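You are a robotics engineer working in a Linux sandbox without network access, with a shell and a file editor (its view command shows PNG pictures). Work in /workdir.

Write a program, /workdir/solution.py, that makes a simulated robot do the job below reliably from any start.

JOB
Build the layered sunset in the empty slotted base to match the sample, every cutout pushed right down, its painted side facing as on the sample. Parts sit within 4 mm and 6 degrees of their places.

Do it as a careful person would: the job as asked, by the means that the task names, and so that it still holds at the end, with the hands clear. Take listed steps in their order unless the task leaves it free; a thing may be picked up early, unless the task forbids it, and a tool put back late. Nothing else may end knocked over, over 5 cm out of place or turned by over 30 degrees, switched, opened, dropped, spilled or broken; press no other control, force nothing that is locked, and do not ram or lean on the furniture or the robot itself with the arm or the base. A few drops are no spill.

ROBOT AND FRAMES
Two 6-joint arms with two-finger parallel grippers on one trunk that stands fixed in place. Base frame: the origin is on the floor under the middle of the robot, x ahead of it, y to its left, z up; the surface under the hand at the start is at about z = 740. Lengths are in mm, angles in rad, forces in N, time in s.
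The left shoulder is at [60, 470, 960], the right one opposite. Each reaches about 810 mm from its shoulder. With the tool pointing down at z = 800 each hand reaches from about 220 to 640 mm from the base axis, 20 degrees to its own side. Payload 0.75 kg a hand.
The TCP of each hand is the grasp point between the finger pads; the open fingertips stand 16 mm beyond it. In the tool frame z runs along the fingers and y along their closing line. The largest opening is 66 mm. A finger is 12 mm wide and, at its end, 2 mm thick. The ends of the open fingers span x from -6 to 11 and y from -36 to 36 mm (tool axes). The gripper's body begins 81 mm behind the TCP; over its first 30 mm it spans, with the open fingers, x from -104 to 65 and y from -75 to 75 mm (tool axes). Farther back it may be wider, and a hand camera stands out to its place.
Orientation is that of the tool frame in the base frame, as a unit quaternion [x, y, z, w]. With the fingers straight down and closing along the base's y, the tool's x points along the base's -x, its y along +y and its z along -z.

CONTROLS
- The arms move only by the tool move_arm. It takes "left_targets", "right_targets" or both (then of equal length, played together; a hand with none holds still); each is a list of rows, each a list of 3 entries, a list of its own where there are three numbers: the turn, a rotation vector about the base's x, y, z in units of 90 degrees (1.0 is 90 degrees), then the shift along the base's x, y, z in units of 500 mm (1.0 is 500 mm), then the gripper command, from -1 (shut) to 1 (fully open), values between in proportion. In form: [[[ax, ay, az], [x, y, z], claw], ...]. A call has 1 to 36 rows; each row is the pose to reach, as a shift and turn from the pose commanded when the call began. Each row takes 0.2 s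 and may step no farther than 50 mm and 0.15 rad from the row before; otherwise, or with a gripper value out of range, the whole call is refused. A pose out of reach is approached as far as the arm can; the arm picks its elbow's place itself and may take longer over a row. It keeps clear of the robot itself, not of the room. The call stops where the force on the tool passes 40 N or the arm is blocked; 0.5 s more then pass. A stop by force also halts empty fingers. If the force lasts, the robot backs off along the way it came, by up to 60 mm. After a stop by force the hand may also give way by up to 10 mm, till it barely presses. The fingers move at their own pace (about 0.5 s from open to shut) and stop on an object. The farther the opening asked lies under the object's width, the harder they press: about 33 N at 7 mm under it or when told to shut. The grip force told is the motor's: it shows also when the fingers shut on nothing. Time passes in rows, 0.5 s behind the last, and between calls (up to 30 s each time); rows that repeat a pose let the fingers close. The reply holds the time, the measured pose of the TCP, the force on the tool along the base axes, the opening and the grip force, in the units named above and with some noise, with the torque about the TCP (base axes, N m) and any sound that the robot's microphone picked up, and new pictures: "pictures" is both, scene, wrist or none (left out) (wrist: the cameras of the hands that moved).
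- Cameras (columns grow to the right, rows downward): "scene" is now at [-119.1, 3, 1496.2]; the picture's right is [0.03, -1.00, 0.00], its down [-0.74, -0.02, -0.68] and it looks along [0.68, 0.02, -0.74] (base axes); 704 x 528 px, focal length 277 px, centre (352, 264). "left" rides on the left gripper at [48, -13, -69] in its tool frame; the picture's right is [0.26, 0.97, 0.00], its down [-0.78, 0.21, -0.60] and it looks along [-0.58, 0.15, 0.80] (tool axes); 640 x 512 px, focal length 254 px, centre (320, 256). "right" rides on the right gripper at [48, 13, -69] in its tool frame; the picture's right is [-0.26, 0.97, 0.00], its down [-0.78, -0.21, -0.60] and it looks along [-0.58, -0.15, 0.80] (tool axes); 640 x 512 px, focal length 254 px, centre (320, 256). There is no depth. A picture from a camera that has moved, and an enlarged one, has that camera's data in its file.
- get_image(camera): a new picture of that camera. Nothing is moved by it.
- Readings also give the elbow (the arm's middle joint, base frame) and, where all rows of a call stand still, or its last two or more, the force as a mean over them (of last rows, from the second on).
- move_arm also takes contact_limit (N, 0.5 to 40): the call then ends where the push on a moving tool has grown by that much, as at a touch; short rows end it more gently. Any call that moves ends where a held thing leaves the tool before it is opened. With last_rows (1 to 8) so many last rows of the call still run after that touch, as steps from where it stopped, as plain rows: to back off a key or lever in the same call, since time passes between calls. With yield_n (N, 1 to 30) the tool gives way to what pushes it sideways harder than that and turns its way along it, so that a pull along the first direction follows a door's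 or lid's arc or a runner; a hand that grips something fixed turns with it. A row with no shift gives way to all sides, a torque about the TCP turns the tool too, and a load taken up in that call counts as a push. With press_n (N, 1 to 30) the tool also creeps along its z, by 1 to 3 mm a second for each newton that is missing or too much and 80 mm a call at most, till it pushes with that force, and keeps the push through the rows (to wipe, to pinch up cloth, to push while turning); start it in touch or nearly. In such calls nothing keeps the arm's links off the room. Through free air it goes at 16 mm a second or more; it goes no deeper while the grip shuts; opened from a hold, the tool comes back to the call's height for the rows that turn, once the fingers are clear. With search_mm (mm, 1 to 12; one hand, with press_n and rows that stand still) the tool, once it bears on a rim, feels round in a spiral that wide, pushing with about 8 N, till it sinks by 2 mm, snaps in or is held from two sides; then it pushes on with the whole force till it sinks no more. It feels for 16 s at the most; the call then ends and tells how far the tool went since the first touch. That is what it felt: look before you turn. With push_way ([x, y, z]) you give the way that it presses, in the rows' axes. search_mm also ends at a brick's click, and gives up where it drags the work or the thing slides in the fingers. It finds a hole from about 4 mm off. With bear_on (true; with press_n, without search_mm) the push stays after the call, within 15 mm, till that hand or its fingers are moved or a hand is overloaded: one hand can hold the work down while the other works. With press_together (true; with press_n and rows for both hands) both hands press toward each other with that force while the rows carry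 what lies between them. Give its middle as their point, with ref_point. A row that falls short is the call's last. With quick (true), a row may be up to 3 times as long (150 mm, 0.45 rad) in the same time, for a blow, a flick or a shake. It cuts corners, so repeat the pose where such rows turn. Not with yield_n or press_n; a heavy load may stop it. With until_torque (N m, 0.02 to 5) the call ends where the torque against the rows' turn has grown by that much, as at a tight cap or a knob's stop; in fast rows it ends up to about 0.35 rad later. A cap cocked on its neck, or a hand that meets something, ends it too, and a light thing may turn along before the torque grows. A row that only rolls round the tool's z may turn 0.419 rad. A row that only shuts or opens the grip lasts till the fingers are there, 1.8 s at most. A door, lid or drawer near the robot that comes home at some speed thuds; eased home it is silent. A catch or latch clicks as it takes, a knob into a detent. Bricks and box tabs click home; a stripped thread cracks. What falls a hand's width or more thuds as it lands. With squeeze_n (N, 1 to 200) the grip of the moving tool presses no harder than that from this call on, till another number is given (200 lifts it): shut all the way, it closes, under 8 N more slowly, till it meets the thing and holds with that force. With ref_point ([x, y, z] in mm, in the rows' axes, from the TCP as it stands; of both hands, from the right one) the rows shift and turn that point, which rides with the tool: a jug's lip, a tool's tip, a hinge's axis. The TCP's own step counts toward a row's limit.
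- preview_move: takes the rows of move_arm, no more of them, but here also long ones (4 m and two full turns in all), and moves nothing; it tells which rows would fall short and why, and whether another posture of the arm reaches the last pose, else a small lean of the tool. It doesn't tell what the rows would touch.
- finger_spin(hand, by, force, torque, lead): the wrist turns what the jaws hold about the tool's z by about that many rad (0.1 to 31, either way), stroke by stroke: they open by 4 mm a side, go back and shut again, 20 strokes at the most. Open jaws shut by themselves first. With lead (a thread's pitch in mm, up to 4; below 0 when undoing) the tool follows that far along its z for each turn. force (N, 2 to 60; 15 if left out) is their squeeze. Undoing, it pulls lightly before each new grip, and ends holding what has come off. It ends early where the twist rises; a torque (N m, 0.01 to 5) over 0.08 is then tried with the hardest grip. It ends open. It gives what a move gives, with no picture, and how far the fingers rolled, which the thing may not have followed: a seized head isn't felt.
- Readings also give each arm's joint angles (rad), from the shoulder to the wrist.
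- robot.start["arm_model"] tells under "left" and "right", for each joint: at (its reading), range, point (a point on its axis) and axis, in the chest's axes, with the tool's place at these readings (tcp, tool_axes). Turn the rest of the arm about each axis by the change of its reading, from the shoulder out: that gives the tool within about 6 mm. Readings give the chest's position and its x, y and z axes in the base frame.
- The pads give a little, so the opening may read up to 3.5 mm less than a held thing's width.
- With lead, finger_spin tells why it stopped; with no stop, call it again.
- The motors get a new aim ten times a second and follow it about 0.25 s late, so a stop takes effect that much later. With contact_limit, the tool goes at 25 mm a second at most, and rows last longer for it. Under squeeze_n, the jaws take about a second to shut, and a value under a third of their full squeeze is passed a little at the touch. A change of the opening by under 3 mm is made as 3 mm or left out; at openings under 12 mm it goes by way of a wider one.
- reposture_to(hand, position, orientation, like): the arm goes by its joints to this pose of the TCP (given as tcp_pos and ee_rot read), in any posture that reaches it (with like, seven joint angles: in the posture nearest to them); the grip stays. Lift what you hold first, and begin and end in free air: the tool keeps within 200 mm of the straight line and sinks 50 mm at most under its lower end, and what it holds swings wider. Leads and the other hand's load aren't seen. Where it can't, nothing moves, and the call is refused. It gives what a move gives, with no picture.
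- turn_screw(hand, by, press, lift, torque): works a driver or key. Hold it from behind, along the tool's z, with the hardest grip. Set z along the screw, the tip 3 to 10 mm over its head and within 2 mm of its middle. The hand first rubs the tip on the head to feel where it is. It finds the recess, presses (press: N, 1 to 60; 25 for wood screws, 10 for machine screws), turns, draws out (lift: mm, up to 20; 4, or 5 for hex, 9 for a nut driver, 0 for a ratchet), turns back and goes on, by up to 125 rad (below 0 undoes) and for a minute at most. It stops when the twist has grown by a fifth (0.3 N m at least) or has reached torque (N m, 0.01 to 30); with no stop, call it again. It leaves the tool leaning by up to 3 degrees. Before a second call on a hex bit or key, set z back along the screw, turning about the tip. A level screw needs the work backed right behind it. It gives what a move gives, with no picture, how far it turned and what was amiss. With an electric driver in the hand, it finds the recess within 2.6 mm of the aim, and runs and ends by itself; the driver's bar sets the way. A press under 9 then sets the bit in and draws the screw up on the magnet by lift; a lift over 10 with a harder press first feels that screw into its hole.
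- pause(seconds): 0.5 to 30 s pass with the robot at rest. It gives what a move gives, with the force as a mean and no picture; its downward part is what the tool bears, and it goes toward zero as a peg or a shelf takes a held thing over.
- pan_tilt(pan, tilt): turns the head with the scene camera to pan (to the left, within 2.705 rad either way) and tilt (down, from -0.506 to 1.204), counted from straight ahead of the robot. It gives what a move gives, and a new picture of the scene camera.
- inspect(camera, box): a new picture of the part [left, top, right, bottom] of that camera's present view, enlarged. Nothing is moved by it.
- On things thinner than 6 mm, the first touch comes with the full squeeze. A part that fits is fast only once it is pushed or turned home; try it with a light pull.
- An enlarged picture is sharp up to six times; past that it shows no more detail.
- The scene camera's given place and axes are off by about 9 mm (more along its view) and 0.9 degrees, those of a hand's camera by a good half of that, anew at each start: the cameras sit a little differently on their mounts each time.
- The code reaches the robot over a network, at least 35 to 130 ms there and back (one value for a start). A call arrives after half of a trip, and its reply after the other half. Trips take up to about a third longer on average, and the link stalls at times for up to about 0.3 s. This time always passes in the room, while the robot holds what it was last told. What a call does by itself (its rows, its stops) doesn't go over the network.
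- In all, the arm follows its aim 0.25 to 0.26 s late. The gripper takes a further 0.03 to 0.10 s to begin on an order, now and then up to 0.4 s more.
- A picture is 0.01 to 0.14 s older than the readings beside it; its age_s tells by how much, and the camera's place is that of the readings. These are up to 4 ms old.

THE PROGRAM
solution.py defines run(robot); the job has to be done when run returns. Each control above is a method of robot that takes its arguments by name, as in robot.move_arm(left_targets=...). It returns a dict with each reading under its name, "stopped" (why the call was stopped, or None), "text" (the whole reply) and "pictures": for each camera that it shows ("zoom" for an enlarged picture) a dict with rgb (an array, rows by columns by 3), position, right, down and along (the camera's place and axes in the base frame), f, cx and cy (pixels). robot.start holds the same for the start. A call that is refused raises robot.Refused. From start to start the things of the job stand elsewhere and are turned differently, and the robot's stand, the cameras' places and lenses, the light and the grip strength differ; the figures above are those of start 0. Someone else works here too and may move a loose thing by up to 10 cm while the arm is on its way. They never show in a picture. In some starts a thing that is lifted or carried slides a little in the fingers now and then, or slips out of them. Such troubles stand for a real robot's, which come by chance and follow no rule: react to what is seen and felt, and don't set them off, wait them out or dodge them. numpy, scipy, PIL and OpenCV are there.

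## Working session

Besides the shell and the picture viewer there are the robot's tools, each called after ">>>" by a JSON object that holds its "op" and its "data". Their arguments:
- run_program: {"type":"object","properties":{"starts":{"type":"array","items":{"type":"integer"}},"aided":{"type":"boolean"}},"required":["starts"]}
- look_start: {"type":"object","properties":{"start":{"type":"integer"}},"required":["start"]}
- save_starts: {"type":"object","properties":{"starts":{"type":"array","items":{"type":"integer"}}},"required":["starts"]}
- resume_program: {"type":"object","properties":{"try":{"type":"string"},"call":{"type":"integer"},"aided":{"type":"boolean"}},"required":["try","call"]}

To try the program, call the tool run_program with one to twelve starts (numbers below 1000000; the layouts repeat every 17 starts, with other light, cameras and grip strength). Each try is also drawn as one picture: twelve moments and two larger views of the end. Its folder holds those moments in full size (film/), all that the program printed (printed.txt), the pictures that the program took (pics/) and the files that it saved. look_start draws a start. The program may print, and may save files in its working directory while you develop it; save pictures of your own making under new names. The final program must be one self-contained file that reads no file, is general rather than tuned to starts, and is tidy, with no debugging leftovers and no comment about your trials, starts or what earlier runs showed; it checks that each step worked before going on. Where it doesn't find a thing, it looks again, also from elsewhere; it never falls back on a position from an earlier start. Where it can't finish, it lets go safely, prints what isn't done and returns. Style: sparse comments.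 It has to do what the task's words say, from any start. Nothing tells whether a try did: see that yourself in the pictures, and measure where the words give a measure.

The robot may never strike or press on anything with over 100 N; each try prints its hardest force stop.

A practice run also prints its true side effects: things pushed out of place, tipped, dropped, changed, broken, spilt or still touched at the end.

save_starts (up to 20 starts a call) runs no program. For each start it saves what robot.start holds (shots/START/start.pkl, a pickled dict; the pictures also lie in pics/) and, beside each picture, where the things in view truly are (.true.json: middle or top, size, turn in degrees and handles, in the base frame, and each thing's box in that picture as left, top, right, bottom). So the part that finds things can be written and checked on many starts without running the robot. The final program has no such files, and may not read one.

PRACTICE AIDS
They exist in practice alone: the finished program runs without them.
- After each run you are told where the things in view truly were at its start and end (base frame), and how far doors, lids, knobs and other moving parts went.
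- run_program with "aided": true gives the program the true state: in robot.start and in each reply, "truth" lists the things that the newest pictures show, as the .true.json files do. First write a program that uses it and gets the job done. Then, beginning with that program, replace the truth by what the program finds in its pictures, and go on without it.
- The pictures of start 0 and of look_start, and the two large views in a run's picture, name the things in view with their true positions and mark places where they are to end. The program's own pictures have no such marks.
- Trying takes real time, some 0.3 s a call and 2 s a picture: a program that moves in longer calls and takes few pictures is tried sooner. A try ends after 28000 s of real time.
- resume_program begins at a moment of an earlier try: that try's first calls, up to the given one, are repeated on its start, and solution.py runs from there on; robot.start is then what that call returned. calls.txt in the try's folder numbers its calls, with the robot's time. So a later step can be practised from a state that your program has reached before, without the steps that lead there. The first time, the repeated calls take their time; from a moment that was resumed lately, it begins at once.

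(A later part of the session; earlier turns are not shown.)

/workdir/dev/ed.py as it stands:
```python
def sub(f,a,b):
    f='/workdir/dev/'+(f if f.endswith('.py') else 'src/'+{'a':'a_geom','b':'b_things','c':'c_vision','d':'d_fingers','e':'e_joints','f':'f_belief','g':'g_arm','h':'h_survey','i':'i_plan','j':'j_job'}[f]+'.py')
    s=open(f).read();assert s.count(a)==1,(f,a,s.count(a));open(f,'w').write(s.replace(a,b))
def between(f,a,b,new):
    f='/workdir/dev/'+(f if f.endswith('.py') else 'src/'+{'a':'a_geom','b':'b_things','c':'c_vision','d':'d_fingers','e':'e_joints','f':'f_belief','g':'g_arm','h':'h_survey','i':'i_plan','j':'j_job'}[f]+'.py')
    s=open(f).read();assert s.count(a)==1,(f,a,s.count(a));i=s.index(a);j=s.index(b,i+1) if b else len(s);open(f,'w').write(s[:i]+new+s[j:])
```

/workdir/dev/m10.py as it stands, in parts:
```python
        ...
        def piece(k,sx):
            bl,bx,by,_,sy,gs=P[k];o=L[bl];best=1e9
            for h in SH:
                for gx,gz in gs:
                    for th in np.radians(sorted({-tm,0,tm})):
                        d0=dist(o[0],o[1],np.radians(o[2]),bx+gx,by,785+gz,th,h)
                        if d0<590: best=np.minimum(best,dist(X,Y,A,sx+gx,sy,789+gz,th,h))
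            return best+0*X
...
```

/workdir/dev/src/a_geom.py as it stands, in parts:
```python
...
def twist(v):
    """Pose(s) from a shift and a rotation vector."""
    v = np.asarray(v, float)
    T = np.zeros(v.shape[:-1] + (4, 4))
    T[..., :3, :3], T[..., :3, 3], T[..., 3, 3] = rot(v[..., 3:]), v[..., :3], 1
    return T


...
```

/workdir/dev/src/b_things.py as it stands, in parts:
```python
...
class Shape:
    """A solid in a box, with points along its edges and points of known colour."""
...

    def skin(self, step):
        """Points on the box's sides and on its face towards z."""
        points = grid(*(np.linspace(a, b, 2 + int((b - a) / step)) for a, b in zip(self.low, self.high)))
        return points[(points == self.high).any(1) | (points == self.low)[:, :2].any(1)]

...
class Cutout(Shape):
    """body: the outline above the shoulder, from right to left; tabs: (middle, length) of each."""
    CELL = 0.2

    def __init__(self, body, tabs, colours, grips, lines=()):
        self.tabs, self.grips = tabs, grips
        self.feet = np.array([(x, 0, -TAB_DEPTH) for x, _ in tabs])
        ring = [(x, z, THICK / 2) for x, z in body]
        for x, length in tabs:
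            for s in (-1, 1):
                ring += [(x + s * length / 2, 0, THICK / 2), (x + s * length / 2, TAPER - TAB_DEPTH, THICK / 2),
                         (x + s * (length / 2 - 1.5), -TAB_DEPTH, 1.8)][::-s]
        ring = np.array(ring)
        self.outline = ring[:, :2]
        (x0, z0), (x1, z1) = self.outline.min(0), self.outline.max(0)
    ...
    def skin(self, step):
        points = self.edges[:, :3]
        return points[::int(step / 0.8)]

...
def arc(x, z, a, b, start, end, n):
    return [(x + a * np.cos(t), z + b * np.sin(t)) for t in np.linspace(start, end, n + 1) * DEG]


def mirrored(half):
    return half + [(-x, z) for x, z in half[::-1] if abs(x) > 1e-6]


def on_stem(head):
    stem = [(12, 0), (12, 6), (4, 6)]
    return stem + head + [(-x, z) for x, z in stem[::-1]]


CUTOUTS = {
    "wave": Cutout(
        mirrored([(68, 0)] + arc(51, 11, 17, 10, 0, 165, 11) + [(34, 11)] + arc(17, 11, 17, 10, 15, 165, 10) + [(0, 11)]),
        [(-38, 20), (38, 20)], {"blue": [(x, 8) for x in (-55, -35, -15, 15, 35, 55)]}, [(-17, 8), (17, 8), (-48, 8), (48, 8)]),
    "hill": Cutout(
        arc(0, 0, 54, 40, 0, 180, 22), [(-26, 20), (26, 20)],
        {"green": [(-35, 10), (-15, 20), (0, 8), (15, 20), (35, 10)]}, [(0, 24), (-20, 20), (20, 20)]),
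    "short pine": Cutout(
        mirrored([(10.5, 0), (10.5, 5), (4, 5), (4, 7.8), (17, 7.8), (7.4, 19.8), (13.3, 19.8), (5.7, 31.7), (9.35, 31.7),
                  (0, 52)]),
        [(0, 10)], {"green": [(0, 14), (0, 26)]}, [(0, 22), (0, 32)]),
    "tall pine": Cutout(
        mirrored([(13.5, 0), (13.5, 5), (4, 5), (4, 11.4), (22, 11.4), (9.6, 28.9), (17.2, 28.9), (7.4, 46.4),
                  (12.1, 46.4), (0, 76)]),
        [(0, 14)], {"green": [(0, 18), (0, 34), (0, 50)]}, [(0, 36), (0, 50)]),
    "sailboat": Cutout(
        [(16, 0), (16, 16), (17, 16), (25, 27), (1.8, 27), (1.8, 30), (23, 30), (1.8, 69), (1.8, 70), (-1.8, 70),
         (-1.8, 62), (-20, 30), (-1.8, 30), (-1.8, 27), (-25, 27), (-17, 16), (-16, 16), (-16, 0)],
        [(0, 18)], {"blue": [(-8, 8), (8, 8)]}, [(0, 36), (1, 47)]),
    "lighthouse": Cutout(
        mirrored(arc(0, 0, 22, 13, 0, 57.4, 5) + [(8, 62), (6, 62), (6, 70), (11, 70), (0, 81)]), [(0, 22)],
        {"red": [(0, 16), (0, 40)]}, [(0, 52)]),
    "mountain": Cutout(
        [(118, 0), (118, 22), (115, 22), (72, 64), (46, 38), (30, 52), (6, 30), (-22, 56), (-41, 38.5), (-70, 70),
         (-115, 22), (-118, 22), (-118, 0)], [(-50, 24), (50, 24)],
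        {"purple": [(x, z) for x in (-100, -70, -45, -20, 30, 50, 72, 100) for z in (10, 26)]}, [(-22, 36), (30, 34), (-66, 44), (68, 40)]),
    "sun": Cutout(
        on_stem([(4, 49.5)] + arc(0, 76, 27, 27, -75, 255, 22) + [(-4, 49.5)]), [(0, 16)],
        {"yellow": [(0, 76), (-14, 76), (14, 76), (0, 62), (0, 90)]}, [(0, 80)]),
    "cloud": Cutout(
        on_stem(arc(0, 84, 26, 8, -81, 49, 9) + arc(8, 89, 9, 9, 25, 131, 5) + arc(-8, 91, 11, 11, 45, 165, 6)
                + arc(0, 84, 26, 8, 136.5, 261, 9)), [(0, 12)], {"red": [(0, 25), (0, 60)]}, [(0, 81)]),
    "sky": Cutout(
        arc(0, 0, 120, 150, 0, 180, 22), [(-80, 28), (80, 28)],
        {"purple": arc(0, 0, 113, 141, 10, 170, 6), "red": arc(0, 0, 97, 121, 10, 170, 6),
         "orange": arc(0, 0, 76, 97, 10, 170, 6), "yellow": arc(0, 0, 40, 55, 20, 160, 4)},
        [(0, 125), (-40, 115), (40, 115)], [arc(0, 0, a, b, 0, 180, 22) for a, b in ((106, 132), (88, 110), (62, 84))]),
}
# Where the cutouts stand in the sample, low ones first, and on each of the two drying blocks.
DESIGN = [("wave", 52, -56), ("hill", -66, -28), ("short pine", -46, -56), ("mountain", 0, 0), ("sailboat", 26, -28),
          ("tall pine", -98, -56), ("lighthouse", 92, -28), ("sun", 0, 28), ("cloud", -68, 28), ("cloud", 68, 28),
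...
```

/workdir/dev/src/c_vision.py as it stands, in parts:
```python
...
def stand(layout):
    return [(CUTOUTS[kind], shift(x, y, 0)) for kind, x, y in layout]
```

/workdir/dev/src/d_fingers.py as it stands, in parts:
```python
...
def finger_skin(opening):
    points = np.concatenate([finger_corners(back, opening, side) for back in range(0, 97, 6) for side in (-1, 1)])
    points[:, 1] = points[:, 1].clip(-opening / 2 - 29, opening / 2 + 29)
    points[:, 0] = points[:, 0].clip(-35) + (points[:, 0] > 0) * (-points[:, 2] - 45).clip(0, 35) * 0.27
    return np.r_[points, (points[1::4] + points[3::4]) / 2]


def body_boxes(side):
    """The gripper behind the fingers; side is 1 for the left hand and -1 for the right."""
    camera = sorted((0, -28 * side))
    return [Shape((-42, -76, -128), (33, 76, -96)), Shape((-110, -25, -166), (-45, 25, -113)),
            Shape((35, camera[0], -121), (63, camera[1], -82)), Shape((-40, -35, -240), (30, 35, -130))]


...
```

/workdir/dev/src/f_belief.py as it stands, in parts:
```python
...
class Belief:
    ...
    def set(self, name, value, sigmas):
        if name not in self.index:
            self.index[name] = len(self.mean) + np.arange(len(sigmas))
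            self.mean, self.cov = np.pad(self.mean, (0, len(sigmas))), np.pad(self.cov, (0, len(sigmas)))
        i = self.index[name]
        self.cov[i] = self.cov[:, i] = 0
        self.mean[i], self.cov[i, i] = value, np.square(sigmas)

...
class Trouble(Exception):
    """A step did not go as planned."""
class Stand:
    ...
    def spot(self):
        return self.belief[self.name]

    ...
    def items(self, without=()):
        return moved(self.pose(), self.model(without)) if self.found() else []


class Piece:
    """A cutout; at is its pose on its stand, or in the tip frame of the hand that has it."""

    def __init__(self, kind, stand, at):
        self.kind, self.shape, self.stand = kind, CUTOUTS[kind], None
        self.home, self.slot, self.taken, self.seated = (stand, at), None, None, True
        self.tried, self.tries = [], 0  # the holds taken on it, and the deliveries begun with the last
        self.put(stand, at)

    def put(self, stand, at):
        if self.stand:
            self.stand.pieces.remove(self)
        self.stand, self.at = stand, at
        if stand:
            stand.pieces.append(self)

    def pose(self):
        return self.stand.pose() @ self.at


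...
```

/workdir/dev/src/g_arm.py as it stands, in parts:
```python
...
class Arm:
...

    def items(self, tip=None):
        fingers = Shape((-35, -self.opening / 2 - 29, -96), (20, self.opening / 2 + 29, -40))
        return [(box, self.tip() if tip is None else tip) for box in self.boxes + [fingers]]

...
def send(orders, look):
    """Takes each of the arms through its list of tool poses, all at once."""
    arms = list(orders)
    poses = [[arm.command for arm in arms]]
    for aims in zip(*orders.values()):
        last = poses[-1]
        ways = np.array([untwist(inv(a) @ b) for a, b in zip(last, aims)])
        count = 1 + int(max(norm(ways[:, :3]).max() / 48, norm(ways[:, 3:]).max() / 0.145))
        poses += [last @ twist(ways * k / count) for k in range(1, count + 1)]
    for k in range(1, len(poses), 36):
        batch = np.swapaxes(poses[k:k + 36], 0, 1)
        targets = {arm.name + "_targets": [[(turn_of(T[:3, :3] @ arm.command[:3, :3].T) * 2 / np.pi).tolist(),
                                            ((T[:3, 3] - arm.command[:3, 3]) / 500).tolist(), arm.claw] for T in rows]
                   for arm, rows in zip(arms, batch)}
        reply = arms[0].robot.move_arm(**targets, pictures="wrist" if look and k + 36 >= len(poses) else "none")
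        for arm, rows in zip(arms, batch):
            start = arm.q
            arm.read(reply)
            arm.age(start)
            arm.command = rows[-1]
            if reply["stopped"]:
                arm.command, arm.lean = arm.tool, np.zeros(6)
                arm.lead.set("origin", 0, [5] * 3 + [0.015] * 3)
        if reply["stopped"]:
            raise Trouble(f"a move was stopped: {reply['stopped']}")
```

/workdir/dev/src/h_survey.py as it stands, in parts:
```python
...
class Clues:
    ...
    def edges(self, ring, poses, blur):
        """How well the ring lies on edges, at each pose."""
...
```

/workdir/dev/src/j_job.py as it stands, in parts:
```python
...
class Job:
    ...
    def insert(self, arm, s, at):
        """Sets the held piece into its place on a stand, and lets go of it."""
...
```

```bash
cd /workdir/dev; cat dbg.py x6.py ed.py lib.py m34.py m36.py m38.py m39.py
```

```text
# ======== DEV HOOKS
import pickle,sys,time
SIDE_ALWAYS=True
np.set_printoptions(suppress=True,linewidth=200,precision=1)
_L=open('log.txt','w');_N=[0];_T0=time.process_time();_J=[None]
def log(*a): print(*a,file=_L,flush=True)
def u6(T):
    v=untwist(T);v[3:]/=DEG;return v
def _ov(v,model,T,others=(),img=None,col=(0,255,0)):
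    im=cv2.resize(v.rgb,None,fx=1,fy=1) if img is None else img
    P,n,d=v.edges(model,T,others,4)
    if len(P)==0: return im
    uv=v.pixel(place(T,P));off,found,st=v.find_edges(uv,n,d,1.5)
    for (a,b),ok in zip(uv,found&(abs(off)<.8)): cv2.circle(im,(int(a+.5),int(b+.5)),0,col if ok else (255,0,255),-1)
    return im
_search=View.search;_last=[None]
def search(v,model,prior,info,moves,others=(),*a):
    f=_search(v,model,prior,info,moves,others,*a);_last[0]=(f,u6(inv(prior)@f.T),len(moves))
    if v is not _J[0].scene:
        if not hasattr(v,'im'):
            v.im=v.rgb.copy();v.n='%03d%s'%(_N[0],''.join(a.name[0] for a in _J[0].arms if a.view is v) or 'z')
        _ov(v,model,f.T,others,v.im,(0,255,0) if len(model)>1 or isinstance(model[0][0],Board) else (0,255,255));cv2.imwrite('o%s.jpg'%v.n,v.im[:,:,::-1].clip(0,255).astype(np.uint8),[1,90])
    return f
View.search=search
def _wrap(cls,name,after=None,before=None):
    f=getattr(cls,name)
    def g(*a,**k):
        if before: before(*a,**k)
        r=None
        try:
            r=f(*a,**k);return r
        finally:
            if after: after(r,*a,**k)
    setattr(cls,name,g)
def _fit():
    if _last[0] is None: return 'none'
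    f,d,n=_last[0];_last[0]=None;return '%.2f n%d %s'%(f.share,f.count,d)
_wrap(Job,'__init__',before=lambda j,r:_J.__setitem__(0,j))
_wrap(Job,'sight',lambda r,j,arm,s,*a:log('   #%d sight'%_N[0],s.name,_fit()))
def _held(r,j,arm,*a,**k):
    p=arm.held;s=''
    if getattr(j,'_slot',None) is not None and p is not None:
        st,at=j._slot;e=np.array([(x,0,0) for x,_ in p.shape.tabs]);T=inv(st.pose()@at)@arm.tip()@p.at
        s=str((place(T,e-14*UP)-e).round(1).tolist())+' '+str(u6(T)[3:])
    log('   #%d TAB'%_N[0],s,'w',arm.opening,'F',arm.reply[arm.name+'_force'])
_wrap(Job,'sight_held',_held)
_wrap(Job,'sight_piece',lambda r,j,arm,p,*a:log('   #%d piece'%_N[0],p.kind,_fit()))
def _fetch(j,arm,p,hold):
    j._slot=None;log('FETCH',p.kind,arm.name,'hold',hold[:3,3],'z',hold[:3,2].round(2).tolist(),'D %.0f'%arm.stretch(p.pose()@hold),'cpu %.0f'%(time.process_time()-_T0))
_wrap(Job,'fetch',before=_fetch)
def _ins(j,arm,st,at):
    j._slot=st,at;log(' INSERT',arm.held.kind,'D %.0f'%arm.stretch(st.pose()@at@inv(arm.held.at)))
_wrap(Job,'insert',before=_ins)
_wrap(Job,'survey',lambda r,j:log('SURVEY',[(s.name,j.belief[s.name]/[1,1,DEG]) for s in j.stands if s.found()],j.front))
_wrap(Job,'slide',lambda r,j,way:log('SLID',j.base.spot()/[1,1,DEG]),lambda j,way:log('SLIDE',j.base.spot()/[1,1,DEG],'->',way[-1]/[1,1,DEG]))
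def _fol(r,arm,path,*a,**k):
    log('  #%d %s n%d miss'%(_N[0],arm.name[0],len(path)),(arm.tip()[:3,3]-arm.tip(np.array(path[-1]))[:3,3]),((arm.q-path[-1])*1e3).round().astype(int),arm.lean.astype(int),arm.reply['stopped'] or '')
_wrap(Arm,'follow',_fol)
_D=[];_send=send
def send(orders,*a,**k):
    try: _send(orders,*a,**k)
    finally:
        for m in orders: _D.append((_N[0],m.name,joints_for(inv(m.root)@m.command),m.q,m.lean.copy(),m.reply[m.name+'_force'],m.reply[m.name+'_ft_torque'],m.held and m.held.kind))
        pickle.dump(_D,open('moves.pkl','wb'))
_lf=locate_fingers
def locate_fingers(shots,nom):
    f=_lf(shots,nom);log('FINGERS %.2f'%f.share,u6(inv(nom)@f.T));return f
_ti=Trouble.__init__
def _tr(s,*a): _ti(s,*a);log('TROUBLE #%d'%_N[0],*a)
Trouble.__init__=_tr
class _Robot:
    def __init__(s,r): s._r=r;s.start=r.start;s.Refused=r.Refused
    def __getattr__(s,n):
        def g(**k):
            _N[0]+=1;o=getattr(s._r,n)(**k)
            if 'microphone' in o['text'] or 'sound' in o['text'].lower(): log('   SOUND',[l for l in o['text'].split('\n') if 'sound' in l.lower() or 'microphone' in l])
            if n=='move_arm' and not o['stopped'] and ('short' in o['text'] or 'reach' in o['text'] or 'clear' in o['text']): log('   TEXT #%d'%_N[0],o['text'][:300].replace('\n','|'))
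            return o
        return g
_run=run
def run(robot):
    _run(_Robot(robot));j=_J[0];print('calls',_N[0],'cpu %.0f'%(time.process_time()-_T0),'placed',len(j.base.pieces),[p.kind for p in j.pieces if not p.seated])
# ======== DEV: drops for data
SIDE_ALWAYS=False
def vantage(arm, point, eyes, items):
    options = grid(np.arange(-0.3, 0.9, 0.15), span(0.4, 0.2), span(1.5, 0.75))
    tips = np.array([toward(arm, point, tilt, 0) @ about(0, lean) @ about(2, swing)
                     @ shift(30, 0, (point[2] - HIGH - 30) / np.cos(tilt) / np.cos(lean)) for tilt, lean, swing in options])
    costs = strain(arm.stretch(tips)) + crowding(arm.room(arm.joints(tips), arm.skin(66), items).min(0) - 15)
    costs += norm(options * [3, 2, 0.4]) ** 2 + sum(6 * np.exp(-(norm(tips[:, :3, 3] - eye[:3, 3]) / 80) ** 2) for eye in eyes)
    return costs.min(), tips[costs.argmin()]
NAMES={id(v):k for k,v in CUTOUTS.items()};NAMES.update({id(BASE):'BASE',id(BLOCKS[0]):'B0',id(BLOCKS[1]):'B1',id(PLINTH):'PLINTH',id(PLATE):'PLATE'})
_deliver=Job.deliver;_S={}
def _pic(v): return dict(rgb=v.rgb.astype(np.uint8),f=v.f,cx=v.centre[0]+.5,cy=v.centre[1]+.5,right=v.camera[:3,0],down=v.camera[:3,1],along=v.camera[:3,2],position=v.camera[:3,3],free=v.free)
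def deliver(j,arm):
    if not _S:
        _S['rng']=rng=np.random.default_rng(int(abs(j.robot.start['left_tcp_pos'][0]*10+j.robot.start['right_tcp_pos'][1]*100)));_S['n']=0;_S['k']=int(rng.integers(0,9));_S['done']=[]
    rng=_S['rng'];_S['n']+=1;piece=arm.held
    if _S['n']<=_S['k'] or (_S['done'] and rng.random()<.3 and len(j.empty_slots())>1): return _deliver(j,arm)
    goal=j.base.pose()@piece.slot.at@shift(0,0,32)@inv(piece.at)
    over,down=route(arm,goal,arm.opening,j.items()+j.other(arm).items())
    path=over+down;k=int(rng.integers(5,len(path)-2))
    arm.follow(path[:k]);arm.follow(path[k:k+2],OPEN)
    spot=(arm.tip()@piece.at)[:3,3];arm.held=None;log('DROP',piece.kind,k,spot)
    arm.stay(rows=4)
    j.survey()
    point=np.r_[spot[:2],TABLE_Z+20];views=[]
    z=j.zoom(None,point+grid([-220,220],[-220,220],[0]));views.append((_pic(z),j.back()));eyes=[]
    for _ in range(3):
        c,tip=vantage(arm,point,eyes,j.items()+j.other(arm).items());eyes.append(tip)
        j.travel(arm,tip,66,look=True)
        for s in j.stands:
            try: j.sight(arm,s)
            except Trouble: pass
        views.append((_pic(arm.view),j.back(arm)))
    truth=[t for t in arm.reply.get('truth',[])]
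    pickle.dump(dict(kind=piece.kind,spot=spot,views=views,items=[(NAMES[id(s)],T) for s,T in j.items()],truth=truth,arm=arm.name,slot=j.base.pose()@piece.slot.at,hold=inv(piece.at)),open('drop%d.pkl'%len(_S['done']),'wb'))
    pass
    _S['done'].append(piece.home[0]);j.slots.remove(piece.slot);j.park(arm)
    if len(_S['done'])==3: raise SystemError
Job.deliver=deliver
_run2=run
def run(robot):
    try: _run2(robot)
    except SystemError: pass
def sub(f,a,b):
    f='/workdir/dev/'+(f if f.endswith('.py') else 'src/'+{'a':'a_geom','b':'b_things','c':'c_vision','d':'d_fingers','e':'e_joints','f':'f_belief','g':'g_arm','h':'h_survey','i':'i_plan','j':'j_job'}[f]+'.py')
    s=open(f).read();assert s.count(a)==1,(f,a,s.count(a));open(f,'w').write(s.replace(a,b))
def between(f,a,b,new):
    f='/workdir/dev/'+(f if f.endswith('.py') else 'src/'+{'a':'a_geom','b':'b_things','c':'c_vision','d':'d_fingers','e':'e_joints','f':'f_belief','g':'g_arm','h':'h_survey','i':'i_plan','j':'j_job'}[f]+'.py')
    s=open(f).read();assert s.count(a)==1,(f,a,s.count(a));i=s.index(a);j=s.index(b,i+1) if b else len(s);open(f,'w').write(s[:i]+new+s[j:])
import glob,json,pickle,sys,time,os
for f in sorted(glob.glob('/workdir/dev/src/*.py')): exec(compile(open(f).read(),f,'exec'))
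def log(*a): print(*a)
np.set_printoptions(suppress=True,linewidth=200,precision=2)
def load(f):
    j=json.load(open(f.replace('.png','.json')));j['rgb']=cv2.imread(f)[:,:,::-1].copy();return j
def save(name,rgb): cv2.imwrite('/workdir/pics/'+name,np.ascontiguousarray(np.clip(rgb,0,255).astype(np.uint8)[:,:,::-1]))
def overlay(v,model,T,others=(),k=1,img=None,col=(0,255,0)):
    im=cv2.resize(v.rgb,None,fx=k,fy=k,interpolation=cv2.INTER_CUBIC) if img is None else img
    P,n,d=v.edges(model,T,others,4)
    if len(P)==0: return im
    uv=v.pixel(place(T,P));off,found,st=v.find_edges(uv,n,d,1.5)
    for (a,b),ok in zip(uv,found&(abs(off)<.8)):
        cv2.circle(im,(int((a+.5)*k),int((b+.5)*k)),0 if k<2 else 1,col if ok else (255,0,255),-1)
    return im
def tile(ims,cols):
    H=max(i.shape[0] for i in ims);W=max(i.shape[1] for i in ims)
    ims=[np.pad(i,((0,H-i.shape[0]),(0,W-i.shape[1]),(0,0))) for i in ims]
    while len(ims)%cols: ims.append(ims[0]*0)
    return np.vstack([np.hstack(ims[i:i+cols]) for i in range(0,len(ims),cols)])
def u6(T):
    v=untwist(T);v[3:]/=DEG;return v
from layouts import LAY
LAY[10]['S']=(740,36,-77);LAY[2]['S']=(740,110,-85);LAY[5]['S']=(792,68,-99);LAY[6]['S']=(852,206,-92);LAY[9]['S']=(713,-26,-95);LAY[14]['S']=(814,20,-75);LAY[16]['S']=(700,-44,-73)
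class FakeRobot:
    def __init__(s,k): s.start=pickle.load(open(f'/workdir/shots/{k}/start.pkl','rb'))
def fake(k):
    j=Job(FakeRobot(k))
    for st,n in zip(j.stands,('base','A','B','S')): j.belief.set(st.name,np.array(LAY[k][n])*[1,1,DEG],[1,1,.01])
    j.front=280 if k==6 else 260 if k==14 else 216
    return j
from lib import *
def drops(*runs): return sorted(sum((glob.glob('/workdir/runs/%s_*/drop*.pkl'%r) for r in runs),[]))
if __name__=='__main__':
    ims=[]
    for f in drops(*sys.argv[1:]):
        d=pickle.load(open(f,'rb'));print(f,d['kind'],[v[0]['rgb'].shape for v in d['views']])
        ims+=[cv2.resize(v[0]['rgb'],(480,384),interpolation=cv2.INTER_AREA) for v in d['views']]
    print(d['truth'][0])
    save('t.png',tile(ims,4))
from m34 import *
import copy
SH={**CUTOUTS,'BASE':BASE,'B0':BLOCKS[0],'B1':BLOCKS[1],'PLINTH':PLINTH,'PLATE':PLATE}
def get(f):
    d=pickle.load(open(f,'rb'));d['items']=[(SH[n],T) for n,T in d['items']];S=[]
    for p,back in d['views']:
        v=View(p);v.free=p['free'];S.append((v,back))
    d['sights']=S;d['shape']=CUTOUTS[d['kind']];d['name']=f.split('/')[-2][:3]+'_'+f.split('start')[1][:-4]
    return d
def crop(v,back,shape,T,items,n=160):
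    im=overlay(v,[(shape,SAME)],back@T,moved(inv(T),items));uv=v.pixel(place(back@T,shape.skin(8)));c=(uv.min(0)+uv.max(0))/2;r=max((uv.max(0)-uv.min(0)).max()*.6,40)
    return cv2.warpAffine(im,np.array([[n/2/r,0,n/2-c[0]*n/2/r],[0,n/2/r,n/2-c[1]*n/2/r]]),(n,n),flags=cv2.INTER_CUBIC)
if __name__=='__main__':
    ims=[]
    for f in drops(*sys.argv[1].split(','))[int(sys.argv[2])::int(sys.argv[3])]:
        d=get(f);t=time.time();sh=d['shape']
        S=[(unexplained(v,b,d['items']),b) for v,b in d['sights'][:3]]
        P,sc=seek(sh,S,d['spot'],200);T=P[0];c=place(T,(sh.low+sh.high)/2)
        tr=sorted([(norm(np.array(x['centre'])-c),x['tilt'],x['centre']) for x in d['truth'] if d['kind'].split()[-1] in x['name']])[:1]
        fits=[v.refine([(sh,SAME)],b@T,b@T,certainty(3,3,3,.05,.05,.05),moved(inv(T),d['items'])) for v,b in d['sights']]
        print('%-14s %-10s %.0fs score %5.0f per %.2f'%(d['name'],d['kind'],time.time()-t,sc[0],sc[0]/len(sh.edges)),c.round(),'tilt %.0f'%(np.arccos(T[2,2])/DEG),[('%.0f'%a,b) for a,b,_ in tr],' '.join('%.2f/%d'%(x.share,x.count) for x in fits),'from %.0f'%norm(c[:2]-d['spot'][:2]),flush=True)
        ims+=[crop(v,b,sh,T,d['items']) for v,b in d['sights'][:3]]
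    save('t%s.png'%sys.argv[2],tile(ims,9))
from m36 import *
def table_of(f):
    g=sorted(glob.glob(os.path.dirname(f)+'/pics/*_scene.png'))[0];v=View(load(g));b=inv(v.camera);return table_top(v,b,tint_maps(v,b))
if __name__=='__main__':
  ims=[]
  for f in drops('034','035')[int(sys.argv[1])::int(sys.argv[2])]:
    d=get(f);tb=table_of(f)
    for v,b in d['sights'][:2]:
        c=Clues(v,b,tb,d['items']);e=c.evidence
        im=v.rgb.copy();im[e==0]*=.35;im[e>.3]=(0,255,0);ims.append(cv2.resize(im,(400,300),interpolation=cv2.INTER_AREA))
  save('t.png',tile(ims,4))
from m38 import *
ims=[]
for dd in sorted(sum((glob.glob('/workdir/runs/%s_*'%r) for r in sys.argv[1].split(',')),[]))[int(sys.argv[2])::int(sys.argv[3])]:
    extra=[]
    for f in sorted(glob.glob(dd+'/drop*.pkl')):
        d=get(f);sh=d['shape'];tb=table_of(f);t=time.time();items=d['items']+extra
        print('%-14s %-10s'%(d['name'],d['kind']),end='')
        C=[Clues(v,b,tb,items) for v,b in d['sights'][:int(sys.argv[4])]]
        T=seek(sh,C,d['spot'],200,[])
        if T is None: print('    NOT FOUND');continue
        c=place(T,(sh.low+sh.high)/2)
        tr=sorted([(norm(np.array(x['centre'])-c),x['tilt'],x['centre']) for x in d['truth'] if d['kind'].split()[-1] in x['name']])[:1]
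        print('      %.0fs tilt %.0f'%(time.time()-t,np.arccos(T[2,2])/DEG),[('%.0f'%a,b) for a,b,_ in tr],flush=True)
        ims+=[crop(v,b,sh,T,items) for v,b in d['sights'][:3]]
        if tr and tr[0][0]<15: extra.append((sh,T));np.save(f[:-4]+'.npy',T)
save('t%s.png'%sys.argv[2],tile(ims,9))
```

```bash
cd /workdir/dev; cp -r src src_bak6; cat > /tmp/e1.py <<'EOF'
import sys; sys.path.insert(0,'/workdir/dev')
from ed import *
# ---- things: pinches
sub('b','''    """body: the outline above the shoulder, from right to left; tabs: (middle, length) of each."""
    CELL = 0.2

    def __init__(self, body, tabs, colours, grips, lines=()):
        self.tabs, self.grips = tabs, grips
''','''    """body: the outline above the shoulder, from right to left; tabs: (middle, length) of each;
    grips: (x, z) at which to hold it by its faces; pinches: (x, z, turn, width) at which to hold it by its edges."""
    CELL = 0.2

    def __init__(self, body, tabs, colours, grips, pinches=(), lines=()):
        self.tabs, self.grips = tabs, grips
        self.pinches = [*pinches, *((x, -10, 0, length) for x, length in tabs)]
''')
between('b','CUTOUTS = {','# Where the cutouts stand','''CUTOUTS = {
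    "wave": Cutout(
        mirrored([(68, 0)] + arc(51, 11, 17, 10, 0, 165, 11) + [(34, 11)] + arc(17, 11, 17, 10, 15, 165, 10) + [(0, 11)]),
        [(-38, 20), (38, 20)], {"blue": [(x, 8) for x in (-55, -35, -15, 15, 35, 55)]},
        [(-17, 8), (17, 8), (-48, 8), (48, 8)], [(x, 10.5, 90, 21) for x in (-56, -17, 17, 56)]),
    "hill": Cutout(
        arc(0, 0, 54, 40, 0, 180, 22), [(-26, 20), (26, 20)], {"green": [(-35, 10), (-15, 20), (0, 8), (15, 20), (35, 10)]},
        [(0, 24), (-20, 20), (20, 20)], [(0, 20, 90, 40)]),
    "short pine": Cutout(
        mirrored([(10.5, 0), (10.5, 5), (4, 5), (4, 7.8), (17, 7.8), (7.4, 19.8), (13.3, 19.8), (5.7, 31.7), (9.35, 31.7),
                  (0, 52)]),
        [(0, 10)], {"green": [(0, 14), (0, 26)]},
        [(0, 22), (0, 32)], [(0, 7, 0, 34), (0, 20, 0, 26.5), (0, 32, 0, 18.5)]),
    "tall pine": Cutout(
        mirrored([(13.5, 0), (13.5, 5), (4, 5), (4, 11.4), (22, 11.4), (9.6, 28.9), (17.2, 28.9), (7.4, 46.4),
                  (12.1, 46.4), (0, 76)]),
        [(0, 14)], {"green": [(0, 18), (0, 34), (0, 50)]},
        [(0, 36), (0, 50)], [(0, 0, 0, 27), (0, 11.5, 0, 44), (0, 29, 0, 34.5), (0, 47, 0, 24)]),
    "sailboat": Cutout(
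        [(16, 0), (16, 16), (17, 16), (25, 27), (1.8, 27), (1.8, 30), (23, 30), (1.8, 69), (1.8, 70), (-1.8, 70),
         (-1.8, 62), (-20, 30), (-1.8, 30), (-1.8, 27), (-25, 27), (-17, 16), (-16, 16), (-16, 0)],
        [(0, 18)], {"blue": [(-8, 8), (8, 8)]},
        [(0, 36), (1, 47)], [(0, 7, 0, 32), (0, 27, 0, 50)]),
    "lighthouse": Cutout(
        mirrored(arc(0, 0, 22, 13, 0, 57.4, 5) + [(8, 62), (6, 62), (6, 70), (11, 70), (0, 81)]),
        [(0, 22)], {"red": [(0, 16), (0, 40)]},
        [(0, 52)], [(0, 0, 0, 44), (0, 23, 0, 22.5), (0, 50, 0, 18.5)]),
    "mountain": Cutout(
        [(118, 0), (118, 22), (115, 22), (72, 64), (46, 38), (30, 52), (6, 30), (-22, 56), (-41, 38.5), (-70, 70),
         (-115, 22), (-118, 22), (-118, 0)],
        [(-50, 24), (50, 24)], {"purple": [(x, z) for x in (-100, -70, -45, -20, 30, 50, 72, 100) for z in (10, 26)]},
        [(-22, 36), (30, 34), (-66, 44), (68, 40)], [(6, 18, 90, 35.5), (29, 26, 90, 52), (-22, 28, 90, 56)]),
    "sun": Cutout(
        on_stem([(4, 49.5)] + arc(0, 76, 27, 27, -75, 255, 22) + [(-4, 49.5)]),
        [(0, 16)], {"yellow": [(0, 76), (-14, 76), (14, 76), (0, 62), (0, 90)]},
        [(0, 80)], [(0, 3, 0, 24), (0, 36, 0, 8)] + [(0, 76, turn, 54) for turn in (-45, 0, 45)]),
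    "cloud": Cutout(
        on_stem(arc(0, 84, 26, 8, -81, 49, 9) + arc(8, 89, 9, 9, 25, 131, 5) + arc(-8, 91, 11, 11, 45, 165, 6)
                + arc(0, 84, 26, 8, 136.5, 261, 9)),
        [(0, 12)], {"red": [(0, 25), (0, 60)]},
        [(0, 81)], [(0, 3, 0, 24), (0, 30, 0, 8), (0, 55, 0, 8), (0, 84, 0, 52), (-13, 89, 90, 25)]),
    "sky": Cutout(
        arc(0, 0, 120, 150, 0, 180, 22), [(-80, 28), (80, 28)],
        {"purple": arc(0, 0, 113, 141, 10, 170, 6), "red": arc(0, 0, 97, 121, 10, 170, 6),
         "orange": arc(0, 0, 76, 97, 10, 170, 6), "yellow": arc(0, 0, 40, 55, 20, 160, 4)},
        [(0, 125), (-40, 115), (40, 115)], lines=[arc(0, 0, a, b, 0, 180, 22) for a, b in ((106, 132), (88, 110), (62, 84))]),
}
''')
# ---- fingers
sub('d','''def body_boxes(side):''','''def finger_boxes(opening):
    points = finger_skin(opening)
    parts = [points[(points[:, 1] * side > 0) & (points[:, 2] <= -a) & (points[:, 2] >= -b)]
             for side in (-1, 1) for a, b in ((0, 12), (12, 36), (36, 96))]
    return [Shape(part.min(0), part.max(0)) for part in parts]


def body_boxes(side):''')
# ---- belief
between('f','class Piece:','    def put(','''class Loose(Stand):
    """Takes the place of a board for a piece that lies about, or that the other hand holds out."""

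    def begin(self, origin, sigmas):
        self.origin = origin
        self.belief.set(self.name, 0, sigmas)

    def pose(self):
        return self.origin() @ twist(self.spot())

    def model(self, without=()):
        return super().model(without)[1:]


class Piece:
    """A cutout; at is its pose on its stand, or in the tip frame of the hand that has it."""

    def __init__(self, kind, stand, at):
        self.kind, self.shape, self.stand = kind, CUTOUTS[kind], None
        self.home, self.slot, self.taken = (stand, at), None, None
        self.tried, self.tries = [], 0  # the holds taken on it, and the deliveries begun with the last
        self.loose = Loose(f"{kind} from place {len(stand.pieces) + 1} of {stand.name}", None, stand.belief)
        self.last, self.searches = None, 0  # its pose when it was last lost, and how often it has been sought
        self.put(stand, at)

    def lose(self, last):
        self.last = last
        self.put(None, None)

''')
# ---- arm
between('g','    def items(self, tip=None):','    def skin(','''    def items(self, tip=None, wider=0):
        tip = self.tip() if tip is None else tip
        return [(box, tip) for box in self.boxes + finger_boxes(self.opening + wider)]

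''')
sub('g','''        if reply["stopped"]:
            raise Trouble(f"a move''','''            if arm.held and arm.opening < 2.5:
                piece, arm.held = arm.held, None
                piece.lose(arm.tip() @ piece.at)
                raise Trouble(f"the {piece.kind} has slipped from the fingers")
        if reply["stopped"]:
            raise Trouble(f"a move''')
EOF
python3 /tmp/e1.py; grep -n "send({" src/*.py; ls /workdir/runs | tail -30; tail -30 /workdir/runs/032_*100*/log.txt | cut -c1-200; cat /workdir/runs/032_*100*/printed.txt | head
```

```text
src/g_arm.py:113:        send({self: self.root @ frames(aims)[-1]}, look)
src/g_arm.py:126:        send({self: [self.command] * rows}, look)
src/g_arm.py:132:        send({self: [shift(*(inward + 30 * UP)) @ self.command]}, False)
031_start100
031_start101
031_start102
031_start103
031_start104
031_start105
031_start106
031_start107
031_start108
031_start109
031_start110
031_start111
032_start100
032_start104
032_start110
033_start100
033_start104
033_start106
033_start108
034_start0
034_start1
034_start2
035_start10
035_start11
035_start3
035_start4
035_start5
035_start6
035_start7
035_start8
  #417 l n3 miss [-0.5 -1.2 -0.1] [-2  0  1 -2 -5  1] [ 0  1  1 -1 -1  1] 
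    HOVER [[0.6, -0.8, 2.7], [5.1, -0.6, 4.5]]
  #418 l n3 miss [-0.4 -0.8  0.1] [-1  1 -2 -3  1  2] [ 0  1  1 -1 -1  1] 
    HOVER [[-0.3, -1.0, 3.2], [4.3, -0.9, 4.5]]
  #419 l n3 miss [ 0.1 -0.  -0.9] [-1  3 -2  2  2 -4] [ 0  1  1 -1 -1  1] 
    HOVER [[-1.7, -0.6, 2.5], [2.9, 0.3, 3.0]]
  #420 l n4 miss [ 2.8 -0.6  5.9] [ 4 -6 -9 -1  5  2] [ 0  1  1 -1 -1  1] 
   #420 sight base 0.82 n635 [ 0.1 -0.2  0.2 -0.   0.   0. ]
   #420 piece sky 0.86 n292 [-0.   0.2  0.   0.2  0.  -0.1]
   #420 piece sky 0.86 n293 [ 0.7  0.2  0.8  0.1 -0.   0. ]
    scores 0.70 0.70 [ 0.7  0.   0.8  0.  -0.  -0. ]
   #420 TAB [[0.3, 3.9, -2.2], [4.9, 4.3, -0.3]] [ 0.4 -0.6  0.2] w 5.3 F [2.2, 0.0, 11.7]
  #421 l n3 miss [ 1.   2.6 -2.3] [ 4  4  0  3  7 -5] [-1 -1 -1  1  1 -1] 
TROUBLE #421 the sky does not go into its slot
  #422 l n24 miss [ 1.6 -2.5  1.3] [-7 -1 -4 -5 -6 -5] [ 0 -1  1  0 -1  0] 
  scene base 0.86
  scene block 1 0.86
  scene block 2 0.92
  scene sample 0.83
SURVEY [('base', array([292.3,  62.4, -81.9])), ('block 1', array([431.8, 441.5, -92.2])), ('block 2', array([ 291.2, -226.4,  -80.4])), ('sample', array([701.9,  47.5, -83.5]))] 232
 INSERT sky D 476
  #424 l n14 miss [ 3.   1.3 -1.1] [ 4  4 -3  6  0 -7] [-1  1 -1 -1 -1 -1] 
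   #424 sight base 0.78 n405 [ 0.6  0.4 -0.2  0.1  0.   0. ]
  #425 l n9 miss [2.9 0.7 1.1] [  4  -1  -2   5  -2 -10] [ 0  1  1 -1 -1  1] 
   #425 sight base 0.80 n604 [ 0.   0.2 -0.   0.   0.  -0. ]
   #425 piece sky 0.88 n292 [-0.  -0.1  0.   0.1  0.  -0.2]
   #425 piece sky 0.93 n296 [-1.5 -0.3 -1.5 -0.1  2.5 -0.1]
    scores 0.73 0.76 [-7.7  0.  -1.4  0.   2.5  0. ]
    SIDE None 0.58 board 0.79 piece 0.56 n345 [-0.   0.  -1.  -1.9  1.7 -0. ]
   #427 TAB [[-1.7, 1.7, 18.6], [2.9, 3.7, 20.1]] [ 0.1 -0.4  0.7] w 5.3 F [0.3, -0.4, 1.5]
Looking again: the sky does not go into its slot
Traceback (most recent call last):
  File "solution.py", line 1700, in run
    _run(_Robot(robot));j=_J[0];print('calls',_N[0],'cpu %.0f'%(time.process_time()-_T0),'placed',len(j.base.pieces),[p.kind for p in j.pieces if not p.seated])
    ~~~~^^^^^^^^^^^^^^^
  File "solution.py", line 1615, in run
```

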